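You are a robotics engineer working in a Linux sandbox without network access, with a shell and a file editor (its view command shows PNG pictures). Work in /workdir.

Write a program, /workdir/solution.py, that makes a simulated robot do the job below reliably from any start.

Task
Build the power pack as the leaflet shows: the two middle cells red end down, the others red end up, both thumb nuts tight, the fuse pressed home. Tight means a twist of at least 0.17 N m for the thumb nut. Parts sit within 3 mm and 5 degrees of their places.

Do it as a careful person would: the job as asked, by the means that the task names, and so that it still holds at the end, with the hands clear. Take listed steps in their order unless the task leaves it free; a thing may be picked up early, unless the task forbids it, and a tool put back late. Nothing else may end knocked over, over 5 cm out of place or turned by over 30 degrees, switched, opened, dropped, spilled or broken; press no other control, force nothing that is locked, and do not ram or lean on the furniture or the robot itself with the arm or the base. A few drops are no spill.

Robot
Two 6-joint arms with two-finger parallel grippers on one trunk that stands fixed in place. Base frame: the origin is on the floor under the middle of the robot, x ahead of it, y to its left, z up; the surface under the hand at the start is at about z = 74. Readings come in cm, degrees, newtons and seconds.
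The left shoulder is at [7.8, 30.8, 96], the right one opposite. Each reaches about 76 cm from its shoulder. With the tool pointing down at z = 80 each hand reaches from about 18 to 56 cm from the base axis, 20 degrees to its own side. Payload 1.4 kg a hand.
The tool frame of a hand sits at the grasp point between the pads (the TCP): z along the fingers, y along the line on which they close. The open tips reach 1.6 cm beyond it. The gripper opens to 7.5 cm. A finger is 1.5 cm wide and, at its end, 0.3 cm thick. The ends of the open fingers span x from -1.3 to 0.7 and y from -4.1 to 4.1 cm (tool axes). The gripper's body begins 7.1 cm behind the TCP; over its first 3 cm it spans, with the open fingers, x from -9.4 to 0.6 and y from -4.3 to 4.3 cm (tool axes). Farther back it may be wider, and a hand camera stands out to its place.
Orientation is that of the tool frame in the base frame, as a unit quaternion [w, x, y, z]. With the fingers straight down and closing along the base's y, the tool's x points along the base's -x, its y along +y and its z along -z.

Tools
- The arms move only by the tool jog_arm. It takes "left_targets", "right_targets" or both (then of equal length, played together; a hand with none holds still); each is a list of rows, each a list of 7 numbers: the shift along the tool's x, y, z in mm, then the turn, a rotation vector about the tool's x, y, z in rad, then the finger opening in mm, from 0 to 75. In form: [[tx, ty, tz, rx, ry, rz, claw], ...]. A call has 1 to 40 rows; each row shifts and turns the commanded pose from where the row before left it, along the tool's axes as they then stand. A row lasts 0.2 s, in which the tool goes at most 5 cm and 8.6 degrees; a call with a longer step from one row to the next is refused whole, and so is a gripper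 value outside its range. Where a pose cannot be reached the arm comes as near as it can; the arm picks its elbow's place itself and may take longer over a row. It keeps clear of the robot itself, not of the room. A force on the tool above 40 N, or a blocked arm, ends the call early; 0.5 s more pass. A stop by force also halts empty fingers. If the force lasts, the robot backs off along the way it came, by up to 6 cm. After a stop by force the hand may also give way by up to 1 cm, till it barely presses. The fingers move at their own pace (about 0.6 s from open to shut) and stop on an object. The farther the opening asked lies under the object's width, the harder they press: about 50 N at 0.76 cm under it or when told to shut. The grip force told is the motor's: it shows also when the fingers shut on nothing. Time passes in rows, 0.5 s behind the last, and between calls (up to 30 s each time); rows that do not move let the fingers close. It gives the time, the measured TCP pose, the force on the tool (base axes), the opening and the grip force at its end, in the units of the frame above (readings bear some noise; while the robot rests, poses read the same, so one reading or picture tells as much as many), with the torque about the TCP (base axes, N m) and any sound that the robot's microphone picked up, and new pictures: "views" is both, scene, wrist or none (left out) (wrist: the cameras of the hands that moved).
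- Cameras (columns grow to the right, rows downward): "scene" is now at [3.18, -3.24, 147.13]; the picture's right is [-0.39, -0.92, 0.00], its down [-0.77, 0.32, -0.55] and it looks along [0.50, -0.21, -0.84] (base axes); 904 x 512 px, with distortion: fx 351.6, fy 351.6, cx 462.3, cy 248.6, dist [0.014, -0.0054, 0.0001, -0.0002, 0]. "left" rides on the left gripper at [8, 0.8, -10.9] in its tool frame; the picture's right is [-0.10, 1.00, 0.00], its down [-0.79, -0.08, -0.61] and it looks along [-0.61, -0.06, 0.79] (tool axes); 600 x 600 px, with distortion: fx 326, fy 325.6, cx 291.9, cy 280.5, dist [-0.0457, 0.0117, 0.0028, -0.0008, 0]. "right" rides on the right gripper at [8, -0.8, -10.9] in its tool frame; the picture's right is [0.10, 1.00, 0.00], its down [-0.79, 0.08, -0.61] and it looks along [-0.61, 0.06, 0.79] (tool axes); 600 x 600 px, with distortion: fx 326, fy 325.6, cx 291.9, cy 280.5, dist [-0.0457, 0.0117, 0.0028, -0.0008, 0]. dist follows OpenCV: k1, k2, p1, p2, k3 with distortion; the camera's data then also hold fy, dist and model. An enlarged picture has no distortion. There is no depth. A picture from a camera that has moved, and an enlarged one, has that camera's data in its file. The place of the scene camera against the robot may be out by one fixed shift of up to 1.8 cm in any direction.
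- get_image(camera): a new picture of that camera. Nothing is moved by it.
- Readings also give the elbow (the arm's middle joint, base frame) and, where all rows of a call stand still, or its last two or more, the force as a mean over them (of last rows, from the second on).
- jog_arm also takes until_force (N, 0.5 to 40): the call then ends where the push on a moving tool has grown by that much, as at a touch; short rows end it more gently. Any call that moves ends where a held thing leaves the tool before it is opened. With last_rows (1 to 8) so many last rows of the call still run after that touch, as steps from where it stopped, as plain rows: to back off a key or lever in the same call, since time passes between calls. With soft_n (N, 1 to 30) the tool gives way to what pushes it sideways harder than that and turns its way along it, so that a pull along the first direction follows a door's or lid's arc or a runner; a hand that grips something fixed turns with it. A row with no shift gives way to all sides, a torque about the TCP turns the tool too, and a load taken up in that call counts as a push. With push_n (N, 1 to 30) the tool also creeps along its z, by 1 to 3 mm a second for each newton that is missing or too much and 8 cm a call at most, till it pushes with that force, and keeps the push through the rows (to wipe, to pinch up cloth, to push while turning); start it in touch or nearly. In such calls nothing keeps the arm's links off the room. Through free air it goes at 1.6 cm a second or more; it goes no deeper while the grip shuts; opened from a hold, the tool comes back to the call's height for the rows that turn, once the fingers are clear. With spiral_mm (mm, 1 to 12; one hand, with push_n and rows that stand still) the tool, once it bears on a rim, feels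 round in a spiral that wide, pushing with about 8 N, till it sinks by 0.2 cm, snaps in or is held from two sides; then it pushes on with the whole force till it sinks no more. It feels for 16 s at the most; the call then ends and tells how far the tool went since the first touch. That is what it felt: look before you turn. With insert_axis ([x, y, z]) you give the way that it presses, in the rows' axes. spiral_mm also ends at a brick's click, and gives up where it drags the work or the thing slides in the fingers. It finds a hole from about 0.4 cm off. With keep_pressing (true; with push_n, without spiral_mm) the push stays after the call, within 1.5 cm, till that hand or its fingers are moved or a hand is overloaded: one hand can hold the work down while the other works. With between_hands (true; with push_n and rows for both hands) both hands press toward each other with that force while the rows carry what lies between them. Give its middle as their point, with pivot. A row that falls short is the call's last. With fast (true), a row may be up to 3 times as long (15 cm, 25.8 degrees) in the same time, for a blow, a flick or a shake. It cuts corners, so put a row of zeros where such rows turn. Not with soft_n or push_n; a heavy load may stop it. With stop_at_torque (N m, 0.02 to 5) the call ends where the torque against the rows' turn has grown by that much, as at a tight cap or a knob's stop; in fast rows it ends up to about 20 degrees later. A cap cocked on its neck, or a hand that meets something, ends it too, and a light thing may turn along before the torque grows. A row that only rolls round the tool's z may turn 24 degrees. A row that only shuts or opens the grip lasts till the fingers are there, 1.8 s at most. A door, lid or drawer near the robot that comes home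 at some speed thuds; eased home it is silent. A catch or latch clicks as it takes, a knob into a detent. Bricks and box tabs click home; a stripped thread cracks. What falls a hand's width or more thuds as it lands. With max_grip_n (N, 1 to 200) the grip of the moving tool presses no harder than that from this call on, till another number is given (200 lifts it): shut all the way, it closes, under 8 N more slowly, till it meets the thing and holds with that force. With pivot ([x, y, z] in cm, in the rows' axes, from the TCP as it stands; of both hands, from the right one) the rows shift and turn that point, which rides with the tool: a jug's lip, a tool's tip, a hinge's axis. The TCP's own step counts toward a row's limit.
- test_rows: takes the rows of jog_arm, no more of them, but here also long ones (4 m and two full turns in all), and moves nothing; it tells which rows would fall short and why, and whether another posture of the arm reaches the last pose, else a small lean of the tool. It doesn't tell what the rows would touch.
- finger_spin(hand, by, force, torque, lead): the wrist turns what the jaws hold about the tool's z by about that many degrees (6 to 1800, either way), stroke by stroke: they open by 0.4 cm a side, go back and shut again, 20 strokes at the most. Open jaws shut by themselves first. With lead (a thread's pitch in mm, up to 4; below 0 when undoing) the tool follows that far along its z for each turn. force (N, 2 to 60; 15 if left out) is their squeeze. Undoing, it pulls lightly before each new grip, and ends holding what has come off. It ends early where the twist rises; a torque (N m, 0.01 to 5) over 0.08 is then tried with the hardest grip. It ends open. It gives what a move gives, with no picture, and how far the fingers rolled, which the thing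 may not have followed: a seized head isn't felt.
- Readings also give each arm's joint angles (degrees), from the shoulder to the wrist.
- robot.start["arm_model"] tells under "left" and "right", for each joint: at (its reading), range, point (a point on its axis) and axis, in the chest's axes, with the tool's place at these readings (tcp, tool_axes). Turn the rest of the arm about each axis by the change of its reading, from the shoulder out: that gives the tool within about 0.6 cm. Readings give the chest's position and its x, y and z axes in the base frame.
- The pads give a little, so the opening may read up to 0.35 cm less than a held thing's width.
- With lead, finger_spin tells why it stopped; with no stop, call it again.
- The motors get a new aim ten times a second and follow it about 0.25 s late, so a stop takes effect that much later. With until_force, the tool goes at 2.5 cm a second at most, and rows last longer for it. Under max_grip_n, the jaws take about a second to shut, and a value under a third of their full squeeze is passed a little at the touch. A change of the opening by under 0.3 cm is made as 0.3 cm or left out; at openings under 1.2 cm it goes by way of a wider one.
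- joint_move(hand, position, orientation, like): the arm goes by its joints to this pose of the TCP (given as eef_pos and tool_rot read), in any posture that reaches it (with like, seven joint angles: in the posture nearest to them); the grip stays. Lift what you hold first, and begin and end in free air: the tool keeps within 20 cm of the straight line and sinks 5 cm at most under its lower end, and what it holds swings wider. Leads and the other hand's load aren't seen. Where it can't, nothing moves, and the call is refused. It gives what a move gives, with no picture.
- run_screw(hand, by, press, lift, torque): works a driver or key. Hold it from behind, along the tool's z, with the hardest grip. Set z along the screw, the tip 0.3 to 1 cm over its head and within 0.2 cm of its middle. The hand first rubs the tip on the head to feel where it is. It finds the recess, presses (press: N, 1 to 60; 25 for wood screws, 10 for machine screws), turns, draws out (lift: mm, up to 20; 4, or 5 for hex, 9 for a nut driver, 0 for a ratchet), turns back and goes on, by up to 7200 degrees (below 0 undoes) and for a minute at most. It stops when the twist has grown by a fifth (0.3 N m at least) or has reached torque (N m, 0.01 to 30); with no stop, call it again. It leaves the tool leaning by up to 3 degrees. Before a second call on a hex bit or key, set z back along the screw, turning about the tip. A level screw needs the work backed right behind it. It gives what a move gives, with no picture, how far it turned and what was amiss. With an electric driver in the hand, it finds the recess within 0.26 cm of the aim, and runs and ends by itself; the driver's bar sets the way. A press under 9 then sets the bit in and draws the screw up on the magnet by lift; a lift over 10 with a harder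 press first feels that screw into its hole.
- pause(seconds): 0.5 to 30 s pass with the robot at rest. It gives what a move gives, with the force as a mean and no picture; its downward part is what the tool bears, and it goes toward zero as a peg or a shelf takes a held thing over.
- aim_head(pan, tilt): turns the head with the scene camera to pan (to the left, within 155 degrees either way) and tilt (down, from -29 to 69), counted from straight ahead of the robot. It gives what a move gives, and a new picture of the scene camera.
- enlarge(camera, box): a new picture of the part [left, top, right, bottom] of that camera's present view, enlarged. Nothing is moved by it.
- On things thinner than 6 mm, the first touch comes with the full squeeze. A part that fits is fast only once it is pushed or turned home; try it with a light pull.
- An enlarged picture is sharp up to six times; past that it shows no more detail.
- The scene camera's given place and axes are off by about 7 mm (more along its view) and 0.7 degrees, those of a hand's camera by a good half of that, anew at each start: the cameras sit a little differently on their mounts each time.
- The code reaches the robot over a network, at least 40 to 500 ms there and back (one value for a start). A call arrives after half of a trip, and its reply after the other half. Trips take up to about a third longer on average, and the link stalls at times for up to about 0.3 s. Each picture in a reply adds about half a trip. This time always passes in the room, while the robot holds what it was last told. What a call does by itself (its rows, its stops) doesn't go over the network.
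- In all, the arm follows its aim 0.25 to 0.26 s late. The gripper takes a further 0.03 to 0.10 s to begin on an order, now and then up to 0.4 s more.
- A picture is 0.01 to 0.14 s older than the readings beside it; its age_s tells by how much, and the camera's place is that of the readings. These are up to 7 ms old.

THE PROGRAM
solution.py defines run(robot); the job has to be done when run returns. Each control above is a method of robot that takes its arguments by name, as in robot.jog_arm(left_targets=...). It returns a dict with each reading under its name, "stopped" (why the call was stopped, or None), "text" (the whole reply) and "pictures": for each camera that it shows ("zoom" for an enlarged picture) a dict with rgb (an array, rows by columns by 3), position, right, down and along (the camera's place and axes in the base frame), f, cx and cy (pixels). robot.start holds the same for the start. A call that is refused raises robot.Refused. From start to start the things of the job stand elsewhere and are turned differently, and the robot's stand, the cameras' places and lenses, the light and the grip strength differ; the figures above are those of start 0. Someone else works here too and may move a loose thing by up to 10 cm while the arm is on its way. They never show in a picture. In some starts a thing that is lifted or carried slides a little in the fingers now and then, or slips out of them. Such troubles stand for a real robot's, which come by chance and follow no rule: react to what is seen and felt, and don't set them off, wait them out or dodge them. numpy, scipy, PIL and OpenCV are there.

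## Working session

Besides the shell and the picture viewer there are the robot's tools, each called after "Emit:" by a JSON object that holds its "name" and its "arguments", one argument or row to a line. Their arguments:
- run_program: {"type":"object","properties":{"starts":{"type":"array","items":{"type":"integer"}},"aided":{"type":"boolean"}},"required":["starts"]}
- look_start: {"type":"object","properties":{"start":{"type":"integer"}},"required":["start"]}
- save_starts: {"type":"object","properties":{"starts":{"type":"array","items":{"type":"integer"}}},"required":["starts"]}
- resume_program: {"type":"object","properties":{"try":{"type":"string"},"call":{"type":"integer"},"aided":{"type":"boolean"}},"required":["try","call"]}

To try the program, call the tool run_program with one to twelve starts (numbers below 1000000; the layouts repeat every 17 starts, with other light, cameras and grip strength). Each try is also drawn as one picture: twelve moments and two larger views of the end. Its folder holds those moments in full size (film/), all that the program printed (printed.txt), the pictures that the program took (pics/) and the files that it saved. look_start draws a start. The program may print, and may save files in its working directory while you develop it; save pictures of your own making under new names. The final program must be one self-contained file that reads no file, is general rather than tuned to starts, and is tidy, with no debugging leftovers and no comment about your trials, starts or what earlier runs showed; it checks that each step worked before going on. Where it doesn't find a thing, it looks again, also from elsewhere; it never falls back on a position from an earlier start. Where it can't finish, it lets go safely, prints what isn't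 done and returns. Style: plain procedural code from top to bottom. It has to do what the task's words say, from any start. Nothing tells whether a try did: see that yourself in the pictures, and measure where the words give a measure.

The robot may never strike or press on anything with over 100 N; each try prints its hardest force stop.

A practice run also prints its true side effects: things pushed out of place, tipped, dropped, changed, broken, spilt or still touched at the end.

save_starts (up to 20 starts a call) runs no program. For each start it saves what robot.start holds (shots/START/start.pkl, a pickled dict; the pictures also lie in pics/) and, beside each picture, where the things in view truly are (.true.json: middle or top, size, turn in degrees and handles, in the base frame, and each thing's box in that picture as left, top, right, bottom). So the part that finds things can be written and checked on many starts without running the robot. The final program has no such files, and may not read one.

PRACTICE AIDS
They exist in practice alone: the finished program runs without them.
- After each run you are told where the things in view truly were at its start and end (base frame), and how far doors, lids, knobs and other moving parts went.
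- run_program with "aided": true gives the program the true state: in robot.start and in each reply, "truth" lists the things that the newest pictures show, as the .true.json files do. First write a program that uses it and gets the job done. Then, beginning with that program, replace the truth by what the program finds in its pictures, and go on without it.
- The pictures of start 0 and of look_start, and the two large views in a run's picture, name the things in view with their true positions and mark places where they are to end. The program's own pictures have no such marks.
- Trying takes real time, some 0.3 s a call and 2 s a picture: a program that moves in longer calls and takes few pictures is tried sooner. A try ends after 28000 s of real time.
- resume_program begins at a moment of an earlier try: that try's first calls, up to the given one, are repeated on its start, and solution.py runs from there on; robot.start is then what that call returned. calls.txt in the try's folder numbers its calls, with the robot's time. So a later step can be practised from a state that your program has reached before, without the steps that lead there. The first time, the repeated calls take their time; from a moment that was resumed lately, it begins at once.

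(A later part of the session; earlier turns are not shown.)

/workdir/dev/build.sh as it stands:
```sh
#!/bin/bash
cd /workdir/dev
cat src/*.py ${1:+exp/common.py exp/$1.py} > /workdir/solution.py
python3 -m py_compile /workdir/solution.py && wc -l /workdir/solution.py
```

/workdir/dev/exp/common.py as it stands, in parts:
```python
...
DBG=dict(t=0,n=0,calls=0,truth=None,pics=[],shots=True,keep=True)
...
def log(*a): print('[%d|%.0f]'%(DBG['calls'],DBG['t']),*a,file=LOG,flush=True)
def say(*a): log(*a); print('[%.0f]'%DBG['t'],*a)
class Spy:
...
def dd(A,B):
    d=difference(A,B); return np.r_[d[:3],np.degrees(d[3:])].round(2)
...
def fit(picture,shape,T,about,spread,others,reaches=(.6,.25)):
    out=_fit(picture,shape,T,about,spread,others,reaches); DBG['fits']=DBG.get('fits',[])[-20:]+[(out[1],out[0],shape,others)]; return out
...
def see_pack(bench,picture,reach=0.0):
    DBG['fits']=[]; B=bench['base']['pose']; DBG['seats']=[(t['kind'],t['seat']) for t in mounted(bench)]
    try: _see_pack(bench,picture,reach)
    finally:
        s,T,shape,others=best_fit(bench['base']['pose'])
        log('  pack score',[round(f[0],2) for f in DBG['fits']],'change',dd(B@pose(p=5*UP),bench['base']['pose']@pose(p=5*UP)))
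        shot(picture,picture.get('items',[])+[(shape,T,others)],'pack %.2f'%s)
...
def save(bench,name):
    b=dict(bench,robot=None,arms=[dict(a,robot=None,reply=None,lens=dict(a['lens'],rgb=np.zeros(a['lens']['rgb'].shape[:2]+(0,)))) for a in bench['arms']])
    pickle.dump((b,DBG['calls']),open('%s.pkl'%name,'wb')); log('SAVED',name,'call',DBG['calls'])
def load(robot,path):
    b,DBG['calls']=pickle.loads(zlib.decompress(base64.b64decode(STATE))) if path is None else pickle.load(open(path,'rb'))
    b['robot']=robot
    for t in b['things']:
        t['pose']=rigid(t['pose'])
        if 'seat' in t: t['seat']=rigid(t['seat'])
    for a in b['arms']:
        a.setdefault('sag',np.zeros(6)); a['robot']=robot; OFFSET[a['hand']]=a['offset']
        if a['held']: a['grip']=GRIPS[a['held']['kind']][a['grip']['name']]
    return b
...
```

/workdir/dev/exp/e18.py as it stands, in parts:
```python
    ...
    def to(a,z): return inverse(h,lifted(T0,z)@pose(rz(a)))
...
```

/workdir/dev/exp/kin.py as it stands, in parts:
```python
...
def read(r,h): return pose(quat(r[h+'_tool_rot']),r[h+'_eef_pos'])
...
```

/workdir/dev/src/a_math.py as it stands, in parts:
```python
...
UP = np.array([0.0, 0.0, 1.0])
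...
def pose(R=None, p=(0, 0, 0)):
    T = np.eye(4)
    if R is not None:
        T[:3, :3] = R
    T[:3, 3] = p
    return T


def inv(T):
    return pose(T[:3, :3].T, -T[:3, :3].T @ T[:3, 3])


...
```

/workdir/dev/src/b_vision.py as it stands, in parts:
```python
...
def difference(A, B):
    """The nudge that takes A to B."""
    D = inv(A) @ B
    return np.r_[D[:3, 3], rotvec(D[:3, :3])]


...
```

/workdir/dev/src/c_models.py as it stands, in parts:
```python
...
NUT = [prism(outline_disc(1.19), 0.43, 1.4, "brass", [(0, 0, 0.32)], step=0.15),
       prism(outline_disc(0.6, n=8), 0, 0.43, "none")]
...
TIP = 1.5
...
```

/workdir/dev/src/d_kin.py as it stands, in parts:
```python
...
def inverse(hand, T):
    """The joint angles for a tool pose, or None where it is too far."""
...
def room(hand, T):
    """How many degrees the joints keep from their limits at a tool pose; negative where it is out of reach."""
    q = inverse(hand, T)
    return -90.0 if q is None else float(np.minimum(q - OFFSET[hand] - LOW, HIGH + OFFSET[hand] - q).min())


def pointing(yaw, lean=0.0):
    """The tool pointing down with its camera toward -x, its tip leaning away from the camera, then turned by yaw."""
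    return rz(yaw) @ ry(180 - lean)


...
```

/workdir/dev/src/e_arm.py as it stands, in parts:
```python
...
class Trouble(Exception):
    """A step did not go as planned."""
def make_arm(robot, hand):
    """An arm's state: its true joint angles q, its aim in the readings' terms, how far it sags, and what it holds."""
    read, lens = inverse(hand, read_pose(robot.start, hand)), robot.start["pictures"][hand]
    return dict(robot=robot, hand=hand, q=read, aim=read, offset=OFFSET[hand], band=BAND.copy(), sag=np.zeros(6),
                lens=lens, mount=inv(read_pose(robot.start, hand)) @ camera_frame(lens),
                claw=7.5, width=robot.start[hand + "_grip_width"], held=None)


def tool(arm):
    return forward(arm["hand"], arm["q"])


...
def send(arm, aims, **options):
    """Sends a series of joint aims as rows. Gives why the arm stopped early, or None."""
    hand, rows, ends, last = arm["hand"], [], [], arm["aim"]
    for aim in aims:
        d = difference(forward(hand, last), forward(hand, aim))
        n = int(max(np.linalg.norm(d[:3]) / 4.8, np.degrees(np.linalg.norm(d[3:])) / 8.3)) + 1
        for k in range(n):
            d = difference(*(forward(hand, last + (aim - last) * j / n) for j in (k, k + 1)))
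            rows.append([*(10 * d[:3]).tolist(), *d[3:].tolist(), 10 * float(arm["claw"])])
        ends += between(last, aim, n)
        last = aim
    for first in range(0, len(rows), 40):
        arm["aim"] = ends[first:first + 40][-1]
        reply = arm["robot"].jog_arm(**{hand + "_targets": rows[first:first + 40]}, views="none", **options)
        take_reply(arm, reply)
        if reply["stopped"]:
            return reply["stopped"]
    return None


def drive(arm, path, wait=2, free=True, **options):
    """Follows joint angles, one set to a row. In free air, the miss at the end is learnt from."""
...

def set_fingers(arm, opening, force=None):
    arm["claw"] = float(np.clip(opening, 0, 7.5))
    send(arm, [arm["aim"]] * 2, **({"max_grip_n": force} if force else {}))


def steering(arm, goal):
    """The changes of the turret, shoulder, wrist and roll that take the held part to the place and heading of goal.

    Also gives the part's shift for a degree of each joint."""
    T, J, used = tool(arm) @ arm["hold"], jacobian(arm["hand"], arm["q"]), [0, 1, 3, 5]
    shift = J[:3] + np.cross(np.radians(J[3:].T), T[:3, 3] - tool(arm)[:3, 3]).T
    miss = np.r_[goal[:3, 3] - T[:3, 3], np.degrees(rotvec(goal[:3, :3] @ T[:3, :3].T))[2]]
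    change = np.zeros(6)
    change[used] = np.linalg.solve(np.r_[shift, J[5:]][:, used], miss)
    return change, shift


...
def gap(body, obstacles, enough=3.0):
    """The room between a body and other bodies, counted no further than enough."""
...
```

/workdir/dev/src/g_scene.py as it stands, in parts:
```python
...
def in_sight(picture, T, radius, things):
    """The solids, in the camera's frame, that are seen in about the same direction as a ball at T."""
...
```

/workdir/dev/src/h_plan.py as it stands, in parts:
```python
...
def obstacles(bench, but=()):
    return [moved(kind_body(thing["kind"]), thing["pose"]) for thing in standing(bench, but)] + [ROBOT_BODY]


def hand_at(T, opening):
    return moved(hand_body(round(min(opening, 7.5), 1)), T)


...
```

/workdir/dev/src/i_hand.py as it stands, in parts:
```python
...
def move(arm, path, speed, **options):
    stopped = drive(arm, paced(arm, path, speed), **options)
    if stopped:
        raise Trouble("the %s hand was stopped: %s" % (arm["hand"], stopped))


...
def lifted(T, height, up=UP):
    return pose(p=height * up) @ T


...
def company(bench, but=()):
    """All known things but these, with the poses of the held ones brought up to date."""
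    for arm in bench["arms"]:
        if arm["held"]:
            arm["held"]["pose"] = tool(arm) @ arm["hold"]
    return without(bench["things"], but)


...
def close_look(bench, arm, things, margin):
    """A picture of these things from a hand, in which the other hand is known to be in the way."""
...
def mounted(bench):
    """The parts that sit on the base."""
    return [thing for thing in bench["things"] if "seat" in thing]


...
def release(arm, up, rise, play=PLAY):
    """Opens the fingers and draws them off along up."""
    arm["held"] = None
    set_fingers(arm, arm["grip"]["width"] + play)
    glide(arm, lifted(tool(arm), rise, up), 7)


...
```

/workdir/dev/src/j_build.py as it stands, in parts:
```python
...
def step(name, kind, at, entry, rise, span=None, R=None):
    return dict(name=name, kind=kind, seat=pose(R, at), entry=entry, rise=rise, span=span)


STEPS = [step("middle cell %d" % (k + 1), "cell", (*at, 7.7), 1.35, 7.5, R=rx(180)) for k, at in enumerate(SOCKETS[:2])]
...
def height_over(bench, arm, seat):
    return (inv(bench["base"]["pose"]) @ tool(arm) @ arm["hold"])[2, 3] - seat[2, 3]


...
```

Emit:
{"name": "resume_program", "arguments": {
  "try": "026_start9",
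  "call": 435,
  "aided": true
}}

```text
start 9: the program ran to its end; ended at 1064 s after 48 calls; force stops 0; side effects: bp nut is still touched; picture: runs/028_start9/film.png
truly, at the start (base frame, cm): pack base middle [36.7, -3.4, 78.9], turned -87.0 degrees; cell middle [38.5, 26.1, 77.2], turned 122.0 degrees; cell middle [44.0, 13.4, 77.6], turned -102.0 degrees; cell middle [43.1, 8.9, 77.6], turned -102.0 degrees; cell middle [39.7, 19.0, 77.6], turned -102.0 degrees; cell middle [38.7, 14.5, 77.6], turned -102.0 degrees; cell middle [25.5, -0.1, 77.2], turned 32.0 degrees; spacer frame middle [23.7, 17.6, 74.4], turned -92.0 degrees; wide contact cap middle [47.0, -6.9, 74.6], turned 167.0 degrees; narrow contact cap middle [29.0, -15.8, 74.6], turned 83.0 degrees; protection board middle [35.1, -40.3, 75.4], turned -60.0 degrees; thumb nut middle [20.6, 3.2, 74.7], turned -110.0 degrees; thumb nut middle [30.3, -27.0, 74.7], turned 180.0 degrees; fuse middle [47.7, -25.0, 74.4], turned -97.0 degrees; board rest middle [37.2, -22.2, 75.0], turned -90.0 degrees; cell holder middle [41.4, 14.0, 74.8], turned -102.0 degrees
truly, at the end (base frame, cm): pack base middle [35.6, -3.3, 78.9], turned -94.0 degrees; cell middle [33.8, -5.9, 78.5], turned 179.0 degrees; cell middle [37.6, -0.8, 78.5], turned 164.0 degrees; cell middle [34.2, -0.5, 78.5], turned 164.0 degrees; cell middle [33.9, -3.3, 78.5], turned 84.0 degrees; spacer frame middle [35.6, -3.4, 80.6], turned -94.0 degrees; wide contact cap middle [35.8, -2.0, 81.7], turned -95.0 degrees; narrow contact cap middle [35.4, -6.1, 81.7], turned 86.0 degrees; protection board middle [35.6, -3.4, 82.4], turned -95.0 degrees; thumb nut middle [20.6, 3.2, 74.7], turned -110.0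 degrees; thumb nut middle [36.0, 2.2, 83.3], turned -87.0 degrees; fuse middle [47.7, -25.0, 74.4], turned -97.0 degrees; cell holder middle [41.3, 13.9, 74.8], turned -103.0 degrees; leaflet middle [61.9, -1.5, 87.3], turned -90.0 degrees; blue plug middle [23.1, 41.5, 74.6], turned -90.0 degrees; white plug middle [22.9, 37.0, 74.6], turned -90.0 degrees
13, 0.14] [-0.26 -0.07  0.14] 2.13
[1024] 40 J6 -52.7 yaw -86.9 [-86.0] [-52.0] lag [-0.4  0.9 -1.1  0.2 -0.2  1.7] [-3.6, -5.3, 0.2] [-0.09, 0.18, 0.16] [-0.26 -0.05  0.14] 2.13
[1026] 44 J6 -49.0 yaw -86.9 [-86.0] [-56.0] lag [-0.5  1.  -1.4  0.5 -0.3  1.8] [-6.4, -7.5, 0.5] [-0.07, 0.1, 0.16] [-0.26 -0.03  0.15] 2.13
[1029] 48 J6 -45.2 yaw -87.4 [-87.0] [-60.0] lag [-0.6  0.8 -0.9  0.2 -0.3  1.7] [-3.9, -4.6, -0.2] [-0.11, 0.22, 0.21] [-0.26 -0.02  0.16] 2.13
[1031] 52 J6 -41.8 yaw -87.3 [-87.0] [-64.0] lag [-0.6  0.7 -0.9  0.1 -0.4  2.1] [-6.9, -9.2, 0.3] [-0.02, 0.07, 0.24] [-0.26  0.    0.15] 2.13
[1034] 56 J6 -38.5 yaw -87.4 [-87.0] [-67.0] lag [-0.6  0.9 -1.2  0.3 -0.3  2.4] [-6.9, -8.7, 0.3] [-0.08, 0.06, 0.23] [-0.26  0.02  0.15] 2.13
[1036] 60 J6 -35.1 yaw -88.3 [-88.0] [-71.0] lag [-0.6  1.  -1.3  0.4 -0.4  2.8] [-6.5, -8.4, 0.4] [-0.07, 0.1, 0.29] [-0.26  0.03  0.14] 2.13
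[1039] 64 J6 -31.2 yaw -91.9 [-91.0] [-75.0] lag [-0.5  0.9 -1.   0.3 -0.3  2.5] [-6.4, -8.5, -0.5] [-0.11, 0.1, 0.27] [-0.26  0.03  0.15] 2.13
[1041] press1 J6 -30.6 yaw -91.6 [-91.0] [-76.0] lag [-0.3  0.5  1.4 -1.5 -0.4  1.9] [3.4, 2.5, 3.9] [-0.02, 0.33, 0.21] [-0.26  0.04  0.14] 2.13
[1044] press2 J6 -30.3 yaw -91.6 [-91.0] [-76.0] lag [-0.4  1.2  2.6 -3.4 -0.5  1.6] [5.8, 6.4, 10.0] [-0.11, 0.36, 0.19] [-0.26  0.05  0.14] 2.13
[1046] 65.5 J6 -29.8 yaw -91.9 [-91.0] [-77.0] lag [-0.6  2.2  1.4 -3.1 -0.5  2.4] [2.4, 2.1, 8.8] [-0.07, 0.48, 0.31] [-0.26  0.05  0.12] 2.13
[1049] 67.0 J6 -28.8 yaw -91.9 [-91.0] [-78.0] lag [-0.6  2.4  1.  -2.8 -0.6  2.9] [-1.3, -2.3, 6.6] [-0.1, 0.36, 0.35] [-0.26  0.05  0.13] 2.13
[1051] 68.5 J6 -27.4 yaw -92.3 [-92.0] [-79.0] lag [-0.6  2.4  0.9 -2.8 -0.6  2.8] [-1.1, -2.1, 6.9] [-0.11, 0.36, 0.36] [-0.26  0.06  0.14] 2.13
[1054] 70.0 J6 -26.2 yaw -92.5 [-92.0] [-81.0] lag [-0.6  2.5  0.8 -2.7 -0.5  3. ] [-3.4, -5.3, 4.7] [-0.05, 0.25, 0.42] [-0.26  0.06  0.14] 2.13
[1056] 71.5 J6 -24.8 yaw -93.0 [-92.0] [-82.0] lag [-0.6  2.7  0.4 -2.4 -0.6  3. ] [-3.2, -4.7, 6.0] [-0.07, 0.33, 0.39] [-0.26  0.07  0.14] 2.13
[1059] 73.0 J6 -23.3 yaw -93.6 [-93.0] [-84.0] lag [-0.6  2.7  0.4 -2.4 -0.6  2.9] [-3.5, -5.6, 6.1] [-0.06, 0.26, 0.38] [-0.26  0.07  0.15] 2.13
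[1061] 74.5 J6 -21.7 yaw -94.5 [-94.0] [-85.0] lag [-0.6  2.9  0.1 -2.1 -0.7  2.6] [-5.2, -7.3, 4.7] [-0.03, 0.18, 0.35] [-0.26  0.08  0.16] 2.13
[1064] 76.0 J6 -20.6 yaw -94.8 [-94.0] [-87.0] lag [-0.6  2.9  0.  -2.1 -0.7  2.9] [-6.6, -8.0, 5.2] [-0.01, 0.21, 0.41] [-0.26  0.08  0.15] 2.13
```

```bash
cd /workdir/runs/028_start9; head -9 printed.txt | cut -c1-200
```

```text
[1006] hard J6 -89.7 yaw -86.5 [-86.0] [-14.0] lag [-0.3 -0.1  0.2 -0.4 -0.  -0.1] [1.7, 2.0, 1.9] [0.01, 0.1, 0.04] [-0.18 -0.19  0.14] 2.13
[1009] 8 J6 -83.0 yaw -86.6 [-86.0] [-21.0] lag [-0.3  1.  -1.2  0.2  0.1  1.2] [-3.8, -5.6, 0.3] [-0.29, 0.16, 0.09] [-0.2  -0.17  0.14] 2.13
[1011] 16 J6 -74.8 yaw -86.6 [-86.0] [-29.0] lag [-0.4  0.9 -1.   0.1 -0.1  0.9] [-5.7, -7.4, -0.1] [-0.04, 0.14, 0.11] [-0.22 -0.14  0.15] 2.13
[1014] 24 J6 -67.4 yaw -86.9 [-86.0] [-37.0] lag [-0.4  0.9 -1.1  0.3 -0.2  1.2] [-4.6, -8.3, 0.3] [-0.12, 0.16, 0.14] [-0.24 -0.11  0.16] 2.13
[1016] 28 J6 -63.8 yaw -86.7 [-86.0] [-41.0] lag [-0.5  1.  -1.3  0.4 -0.2  1.5] [-5.9, -8.0, 0.7] [-0.04, 0.12, 0.15] [-0.24 -0.09  0.15] 2.13
[1019] 32 J6 -59.8 yaw -86.7 [-86.0] [-45.0] lag [-0.6  0.9 -1.1  0.3 -0.3  1.2] [-5.2, -7.7, -0.6] [-0.06, 0.19, 0.11] [-0.25 -0.08  0.15] 2.13
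[1021] 36 J6 -56.0 yaw -87.0 [-86.0] [-49.0] lag [-0.5  0.8 -0.9  0.1 -0.3  1.3] [-3.2, -4.3, -1.1] [-0.01, 0.13, 0.14] [-0.26 -0.07  0.14] 2.13
[1024] 40 J6 -52.7 yaw -86.9 [-86.0] [-52.0] lag [-0.4  0.9 -1.1  0.2 -0.2  1.7] [-3.6, -5.3, 0.2] [-0.09, 0.18, 0.16] [-0.26 -0.05  0.14] 2.13
[1026] 44 J6 -49.0 yaw -86.9 [-86.0] [-56.0] lag [-0.5  1.  -1.4  0.5 -0.3  1.8] [-6.4, -7.5, 0.5] [-0.07, 0.1, 0.16] [-0.26 -0.03  0.15] 2.13
```

```bash
cd /workdir/dev
cat > src/k_nut.py <<'E'


# ----------------------------------------------------------------------------- screwing a nut down

PITCH, TIGHT = 0.1, 0.25


def on_nut(bench, nut, turn, height=0.0):
    """The tool's pose on a nut that sits on its rod, turned clockwise by turn."""
    return bench["base"]["pose"] @ nut["seat"] @ pose(pointing(-turn), (0, 0, 0.55 + TIP + height))


def stroke_ends(bench, arm, nut):
    """The first and the last turn of the longest stroke that a hand can make round a nut."""
    hand, around = arm["hand"], obstacles(bench, [bench["base"]] + mounted(bench))
    poses = {turn: on_nut(bench, nut, turn) for turn in range(0, 360, 4)}
    rolls = sorted((inverse(hand, T)[5], turn) for turn, T in poses.items()
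                   if min(room(hand, lifted(T, z)) for z in (-3, 0, 1.5)) > 5 and gap(hand_at(T, 4), around) > 1)
    rolls = np.reshape(rolls, (-1, 2))
    turns = max(np.split(rolls[:, 1], np.flatnonzero(np.diff(rolls[:, 0]) > 9) + 1), key=len)
    if len(turns) < 15:
        raise Trouble("the %s hand has no room to turn the nut" % hand)
    return turns[0], turns[0] + 4 * (len(turns) - 1)


def swing(bench, arm, nut, turns, heights, **options):
    """Rolls the hand round a nut from one turn to another, through a series of heights."""
    n = int(abs(turns[1] - turns[0]) / 17) + 3
    pace = np.minimum(1, np.minimum(np.arange(n) + 1, np.arange(n)[::-1] + 0.7) / 2.5)
    path = [inverse(arm["hand"], on_nut(bench, nut, np.interp(s, (0, 1), turns),
                                        np.interp(s, np.linspace(0, 1, len(heights)), heights)))
            for s in np.cumsum(pace) / pace.sum()]
    if any(q is None for q in path):
        raise Trouble("the nut is out of the %s arm's reach" % arm["hand"])
    return drive(arm, path, fast=True, free=not arm["claw"] == 0, **options)


def turn_of(bench, arm, nut, ends):
    """How far round a nut the hand stands, counted like the ends of its stroke."""
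    R = (inv(on_nut(bench, nut, np.mean(ends))) @ tool(arm))[:3, :3]
    return np.mean(ends) + np.degrees(np.arctan2(R[1, 0], R[0, 0]))


def swing_back(bench, arm, nut, ends):
    """Lets go of a nut and goes back to the start of the stroke."""
    arm["claw"] = 3.9
    swing(bench, arm, nut, (turn_of(bench, arm, nut, ends), ends[0]), (0.2, 0.5, 0.5, 0.5, 0.5, 0))


def see_nut(bench, arm, nut):
    """Measures the pack's pose, and how far down its rod a nut has got."""
    picture = close_look(bench, arm, [bench["base"], nut], 0.7)
    see_pack(bench, picture, 1.0)
    T, score = fit(picture, NUT, nut["pose"], nut["pose"], (0.02, 0.02, 0.5, 0.5, 0.5, 0.5),
                   in_sight(picture, nut["pose"], 2, company(bench, [nut])))
    if score < 0.4:
        raise Trouble("the nut is not seen on its rod")
    nut["seat"] = lifted(nut["seat"], T[2, 3] - nut["pose"][2, 3])


def wring(bench, arm, nut, ends):
    """Turns a nut step by step to the end of the stroke, or till it is tight. Gives the twist that it has come to.

    The hand bears down all the while, or the whole pack would turn along."""
    turn, twists = ends[0], [0.0]
    set_fingers(arm, 0)
    while turn < ends[1] and min(twists[-2:]) < TIGHT and sum(twist > 0.14 for twist in twists) < 9:
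        last, turn = turn, min(turn + (20 if twists[-1] < 0.07 else 9 if twists[-1] < 0.14 else 4), ends[1])
        if arm["width"] < 1.9 or swing(bench, arm, nut, (last, turn), (-min(1.0 + 8 * max(twists), 2.8),)):
            break
        twists.append(arm["reply"][arm["hand"] + "_ft_torque"][2])
        log('   wring',turn-ends[0],twists[-1],arm['reply'][arm['hand']+'_force'],'lag %.1f'%(arm['aim']+arm['offset']-arm['q'])[5],arm['width'])
    drive(arm, [arm["q"]], free=False)
    return float(np.mean(twists[-2:]))


def screw_down(bench, arm, nut, seat):
    """Runs a nut down its rod in quick strokes, and tightens it in careful ones."""
    idle = 0
    for _ in range(30):
        ends = stroke_ends(bench, arm, nut)
        swing_back(bench, arm, nut, ends)
        expected = nut["seat"][2, 3]
        see_nut(bench, arm, nut)
        ends = stroke_ends(bench, arm, nut)
        left, gain = nut["seat"][2, 3] - seat[2, 3], PITCH * (ends[1] - ends[0]) / 360
        log('  nut left %.3f expected %.3f'%(left,expected-seat[2,3]),ends,bench['base']['pose'][:2,3],np.degrees(np.arctan2(*bench['base']['pose'][1::-1,0])).round(1),'at',dd(on_nut(bench,nut,ends[0]),tool(arm)))
        if np.linalg.norm(difference(tool(arm), on_nut(bench, nut, ends[0]))[:3]) > 0.35:
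            swing(bench, arm, nut, (turn_of(bench, arm, nut, ends), ends[0]), (0.5, 0.5, 0))
        if left < 0.06:
            twist = wring(bench, arm, nut, ends)
            if twist > TIGHT - 0.04:
                return twist
            continue
        for k in range(int(np.clip((left - 0.04) / gain, 1, 3))):
            if k:
                swing_back(bench, arm, nut, ends)
            arm["claw"] = 0
            share = min((left - 0.035) / gain, 1)
            stopped = swing(bench, arm, nut, (ends[0], ends[0] + share * (ends[1] - ends[0])), (-0.1, -0.2), stop_at_torque=0.1)
            nut["seat"] = lifted(nut["seat"], -PITCH * (turn_of(bench, arm, nut, ends) - ends[0]) / 360)
            log('   stroke',stopped,arm['width'],arm['reply'][arm['hand']+'_ft_torque'],dd(on_nut(bench,nut,turn_of(bench, arm, nut, ends)),tool(arm)))
            if stopped or arm["width"] < 1.9:
                break
    raise Trouble("the nut does not get tight")
E
python3 - <<'E'
s=open('src/e_arm.py').read()
s=s.replace('''    hand, rows, ends, last = arm["hand"], [], [], arm["aim"]
    for aim in aims:''','''    hand, rows, ends, last = arm["hand"], [], [], arm["aim"]
    stride = 3 if options.get("fast") else 1
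    for aim in [last] * (arm["claw"] != arm["claw_told"]) + list(aims):''')
s=s.replace("np.degrees(np.linalg.norm(d[3:])) / 8.3)) + 1","np.degrees(np.linalg.norm(d[3:])) / 8.3) / stride) + 1")
s=s.replace('''        arm["aim"] = ends[first:first + 40][-1]
''','''        arm.update(aim=ends[first:first + 40][-1], claw_told=arm["claw"])
''')
s=s.replace("claw=7.5, width","claw=7.5, claw_told=7.5, width")
s=s.replace('''    """Sends a series of joint aims as rows. Gives why''','''    """Sends a series of joint aims as rows, after one for the fingers if they are to move. Gives why''')
a=s.index('def set_fingers('); b=s.index('def steering(')
s=s[:a]+'''def set_fingers(arm, opening):
    arm["claw"] = float(np.clip(opening, 0, 7.5))
    send(arm, [arm["aim"]])


'''+s[b:]
open('src/e_arm.py','w').write(s)
s=open('exp/common.py').read()
s=s.replace("a.setdefault('sag',np.zeros(6));","a.setdefault('sag',np.zeros(6)); a.setdefault('claw_told',a['claw']);")
open('exp/common.py','w').write(s)
E
cat > exp/e19.py <<'E'
def run(robot):
    robot=Spy(robot); bench=load(robot,'/workdir/runs/024_start9/n0.pkl'); base=bench['base']; step=STEPS[10]; DBG['keep']=False
    arm=bench['arms'][0]; part=arm['held']; seat=step['seat']
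    part['seat']=lifted(seat,height_over(bench,arm,seat)); arm['held']=None
    say(screw_down(bench,arm,part,seat))
    release(arm,UP,4.0); see_nut(bench,arm,part); say(part['seat'][2,3]-seat[2,3]); save(bench,'s11')
E
./build.sh e19
```

```text
1866 /workdir/solution.py
```

Emit:
{"name": "resume_program", "arguments": {
  "try": "024_start9",
  "call": 351
}}

```text
start 9: the program ran to its end; ended at 876 s after 51 calls; force stops 0; side effects: none; picture: runs/029_start9/film.png
truly, at the start (base frame, cm): pack base middle [36.7, -3.4, 78.9], turned -87.0 degrees; cell middle [38.5, 26.1, 77.2], turned 122.0 degrees; cell middle [44.0, 13.4, 77.6], turned -102.0 degrees; cell middle [43.1, 8.9, 77.6], turned -102.0 degrees; cell middle [39.7, 19.0, 77.6], turned -102.0 degrees; cell middle [38.7, 14.5, 77.6], turned -102.0 degrees; cell middle [25.5, -0.1, 77.2], turned 32.0 degrees; spacer frame middle [23.7, 17.6, 74.4], turned -92.0 degrees; wide contact cap middle [47.0, -6.9, 74.6], turned 167.0 degrees; narrow contact cap middle [29.0, -15.8, 74.6], turned 83.0 degrees; protection board middle [35.1, -40.3, 75.4], turned -60.0 degrees; thumb nut middle [20.6, 3.2, 74.7], turned -110.0 degrees; thumb nut middle [30.3, -27.0, 74.7], turned 180.0 degrees; fuse middle [47.7, -25.0, 74.4], turned -97.0 degrees; board rest middle [37.2, -22.2, 75.0], turned -90.0 degrees; cell holder middle [41.4, 14.0, 74.8], turned -102.0 degrees
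truly, at the end (base frame, cm): pack base middle [34.2, -0.8, 78.9], turned -123.0 degrees; cell middle [31.3, -2.1, 78.5], turned 150.0 degrees; cell middle [37.1, 0.5, 78.5], turned 135.0 degrees; cell middle [34.3, 2.4, 78.5], turned 134.0 degrees; cell middle [32.7, 0.2, 78.5], turned 55.0 degrees; spacer frame middle [34.2, -0.8, 80.6], turned -123.0 degrees; wide contact cap middle [34.9, 0.3, 81.7], turned -123.0 degrees; narrow contact cap middle [32.7, -3.0, 81.7], turned 56.0 degrees; protection board middle [34.2, -0.7, 82.4], turned -123.0 degrees; thumb nut middle [20.6, 3.2, 74.7], turned -110.0 degrees; thumb nut middle [37.3, 3.9, 83.3], turned -113.0 degrees; cell holder middle [41.3, 13.9, 74.8], turned -103.0 degrees; leaflet middle [61.9, -1.5, 87.3], turned -90.0 degrees; blue plug middle [23.1, 41.5, 74.6], turned -90.0 degrees; white plug middle [22.9, 37.0, 74.6], turned -90.0 degrees; pink lead middle [35.5, 28.2, 74.3]
[870] 0.29500000000000004
[875] 0.04456060083742486
```

```bash
cd /workdir/runs/029_start9; cut -c1-200 log.txt | grep -v "pack score"
```

```text
[353|721]   nut left 0.590 expected 0.607 (np.float64(116.0), np.float64(340.0)) [36.45 -3.63] -87.2 at [ 0.17  0.23  0.24 -0.24  0.37  0.14]
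[355|727] STOP jog_arm stopped in row 9 (right hand): the torque grew by the amount asked; the commanded pose is now the measured one
[355|727]    stroke stopped in row 9 (right hand): the torque grew by the amount asked; the commanded pose is now the measured one 2.16 [0.16, -0.19, -0.06] [ 0.05  0.09 -0.18  0.59  0.53 -0.  ]
[357|730]   nut left 0.592 expected 0.571 (np.float64(116.0), np.float64(340.0)) [36.44 -3.63] -87.2 at [ 0.06  0.18  0.16  0.09 -0.51 -4.29]
[358|736]    stroke None 2.3 [-0.25, 0.25, 0.04] [ 0.14  0.38  0.21 -0.44 -0.26 -0.  ]
[360|746]    stroke None 2.3 [-0.15, 0.03, 0.02] [ 0.    0.25  0.22 -0.11 -0.6  -0.  ]
[362|756]    stroke None 2.3 [-0.17, 0.12, 0.03] [ 0.14  0.42  0.11 -0.13 -0.19 -0.  ]
[364|761]   nut left 0.420 expected 0.408 (np.float64(104.0), np.float64(332.0)) [35.96 -3.4 ] -96.1 at [-0.11  0.24 -0.05  0.21 -0.5   0.36]
[365|767]    stroke None 2.3 [-0.16, -0.02, 0.09] [ 0.1   0.18 -0.03  0.31 -0.35  0.  ]
[367|777]    stroke None 2.3 [-0.09, -0.03, 0.01] [ 0.28  0.42  0.1  -0.06  0.14  0.  ]
[369|784] STOP jog_arm stopped in row 4 (right hand): the torque grew by the amount asked; the commanded pose is now the measured one
[369|784]    stroke stopped in row 4 (right hand): the torque grew by the amount asked; the commanded pose is now the measured one 2.3 [0.44, -0.1, -0.11] [ 0.35 -0.38 -0.14  0.61  0.29 -0.  ]
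[371|787]   nut left 0.304 expected 0.294 (np.float64(96.0), np.float64(324.0)) [35.4  -2.82] -103.7 at [ 0.01  0.55  0.05 -0.4   0.26  0.18]
[373|792] STOP jog_arm stopped in row 5 (right hand): the torque grew by the amount asked; the commanded pose is now the measured one
[373|792]    stroke stopped in row 5 (right hand): the torque grew by the amount asked; the commanded pose is now the measured one 2.3 [0.08, 0.1, -0.05] [ 0.11 -0.02 -0.39  0.13  0.26 -0.  ]
[375|795]   nut left 0.300 expected 0.300 (np.float64(96.0), np.float64(324.0)) [35.36 -2.79] -105.4 at [-0.2  -0.12  0.06  0.01 -0.22 -4.03]
[376|801]    stroke None 2.18 [-0.1, 0.05, 0.01] [ 0.61  0.46  0.12 -0.24  0.11  0.  ]
[378|811]    stroke None 2.27 [-0.04, 0.0, 0.0] [ 0.73  0.5   0.1   0.08  0.6  -0.  ]
[380|822]    stroke None 2.24 [0.02, -0.03, 0.02] [ 0.29  0.31  0.11  0.47 -0.06  0.  ]
[382|827]   nut left 0.093 expected 0.112 (np.float64(88.0), np.float64(312.0)) [34.72 -2.09] -114.9 at [-0.04  0.2  -0.13 -0.26  0.29 -3.81]
[383|835]    stroke None 2.21 [-0.13, 0.12, 0.0] [ 0.33  0.45 -0.07  0.01  0.39 -0.  ]
[385|840]   nut left 0.030 expected 0.036 (np.float64(80.0), np.float64(304.0)) [34.22 -1.04] -120.9 at [ 0.29  0.5   0.06 -0.06  0.43 -0.29]
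[388|847]    wring 20.0 0.07 [-3.5, -4.1, 0.9] lag 5.8 2.3
[389|849]    wring 29.0 0.06 [-0.4, -1.2, 4.0] lag 5.4 2.3
[390|852]    wring 49.0 0.02 [1.0, 0.4, 4.7] lag 5.6 2.3
[391|854]    wring 69.0 0.11 [-3.8, -6.0, 2.2] lag 5.7 2.3
[392|856]    wring 78.0 0.08 [-2.1, -2.6, 4.6] lag 5.3 2.3
[393|858]    wring 87.0 0.13 [2.9, 1.2, 5.9] lag 5.7 2.3
[394|860]    wring 96.0 0.07 [3.6, 2.2, 8.0] lag 5.6 2.3
[395|862]    wring 105.0 0.06 [-1.4, -2.4, 4.7] lag 5.3 2.3
[396|864]    wring 125.0 0.17 [2.4, 0.6, 5.7] lag 0.0 2.3
[397|867]    wring 129.0 0.26 [-5.4, -7.2, 11.3] lag 0.6 2.3
[398|869]    wring 133.0 0.33 [-4.0, -6.5, 12.8] lag 1.0 2.3
[399|870] 0.29500000000000004
[402|875] 0.04456060083742486
[402|875] SAVED s11 call 402
```

```bash
cd /workdir/dev; ls; ls src exp; wc -l src/*.py
```

```text
a.png
an1.pkl
an1.py
an10.py
an10b.py
an11.py
an12.pkl
an12.py
an13.py
an14.py
an15.py
an16.py
an17.py
an18.py
an19.py
an2.pkl
an2.py
an20.py
an21.py
an22.py
an23.py
an24.py
an3.py
an4.py
an5.py
an6.py
an7.py
an8.py
an9.py
b.png
benches.pkl
build.sh
c.png
dims.py
exp
layouts.py
lib.py
meas.py
mk_benches.py
mont.py
show.py
src
exp:
common.py
e1.py
e10.py
e11.py
e12.py
e13.py
e14.py
e15.py
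e16.py
e17.py
e18.py
e19.py
e2.py
e3.py
e4.py
e5.py
e6.py
e7.py
e8.py
e9.py
kin.py

src:
a_math.py
b_vision.py
c_models.py
d_kin.py
e_arm.py
f_calib.py
g_scene.py
h_plan.py
i_hand.py
j_build.py
k_nut.py
   61 src/a_math.py
  273 src/b_vision.py
   84 src/c_models.py
   70 src/d_kin.py
  200 src/e_arm.py
  141 src/f_calib.py
  238 src/g_scene.py
  262 src/h_plan.py
  194 src/i_hand.py
  120 src/j_build.py
  105 src/k_nut.py
 1748 total
```

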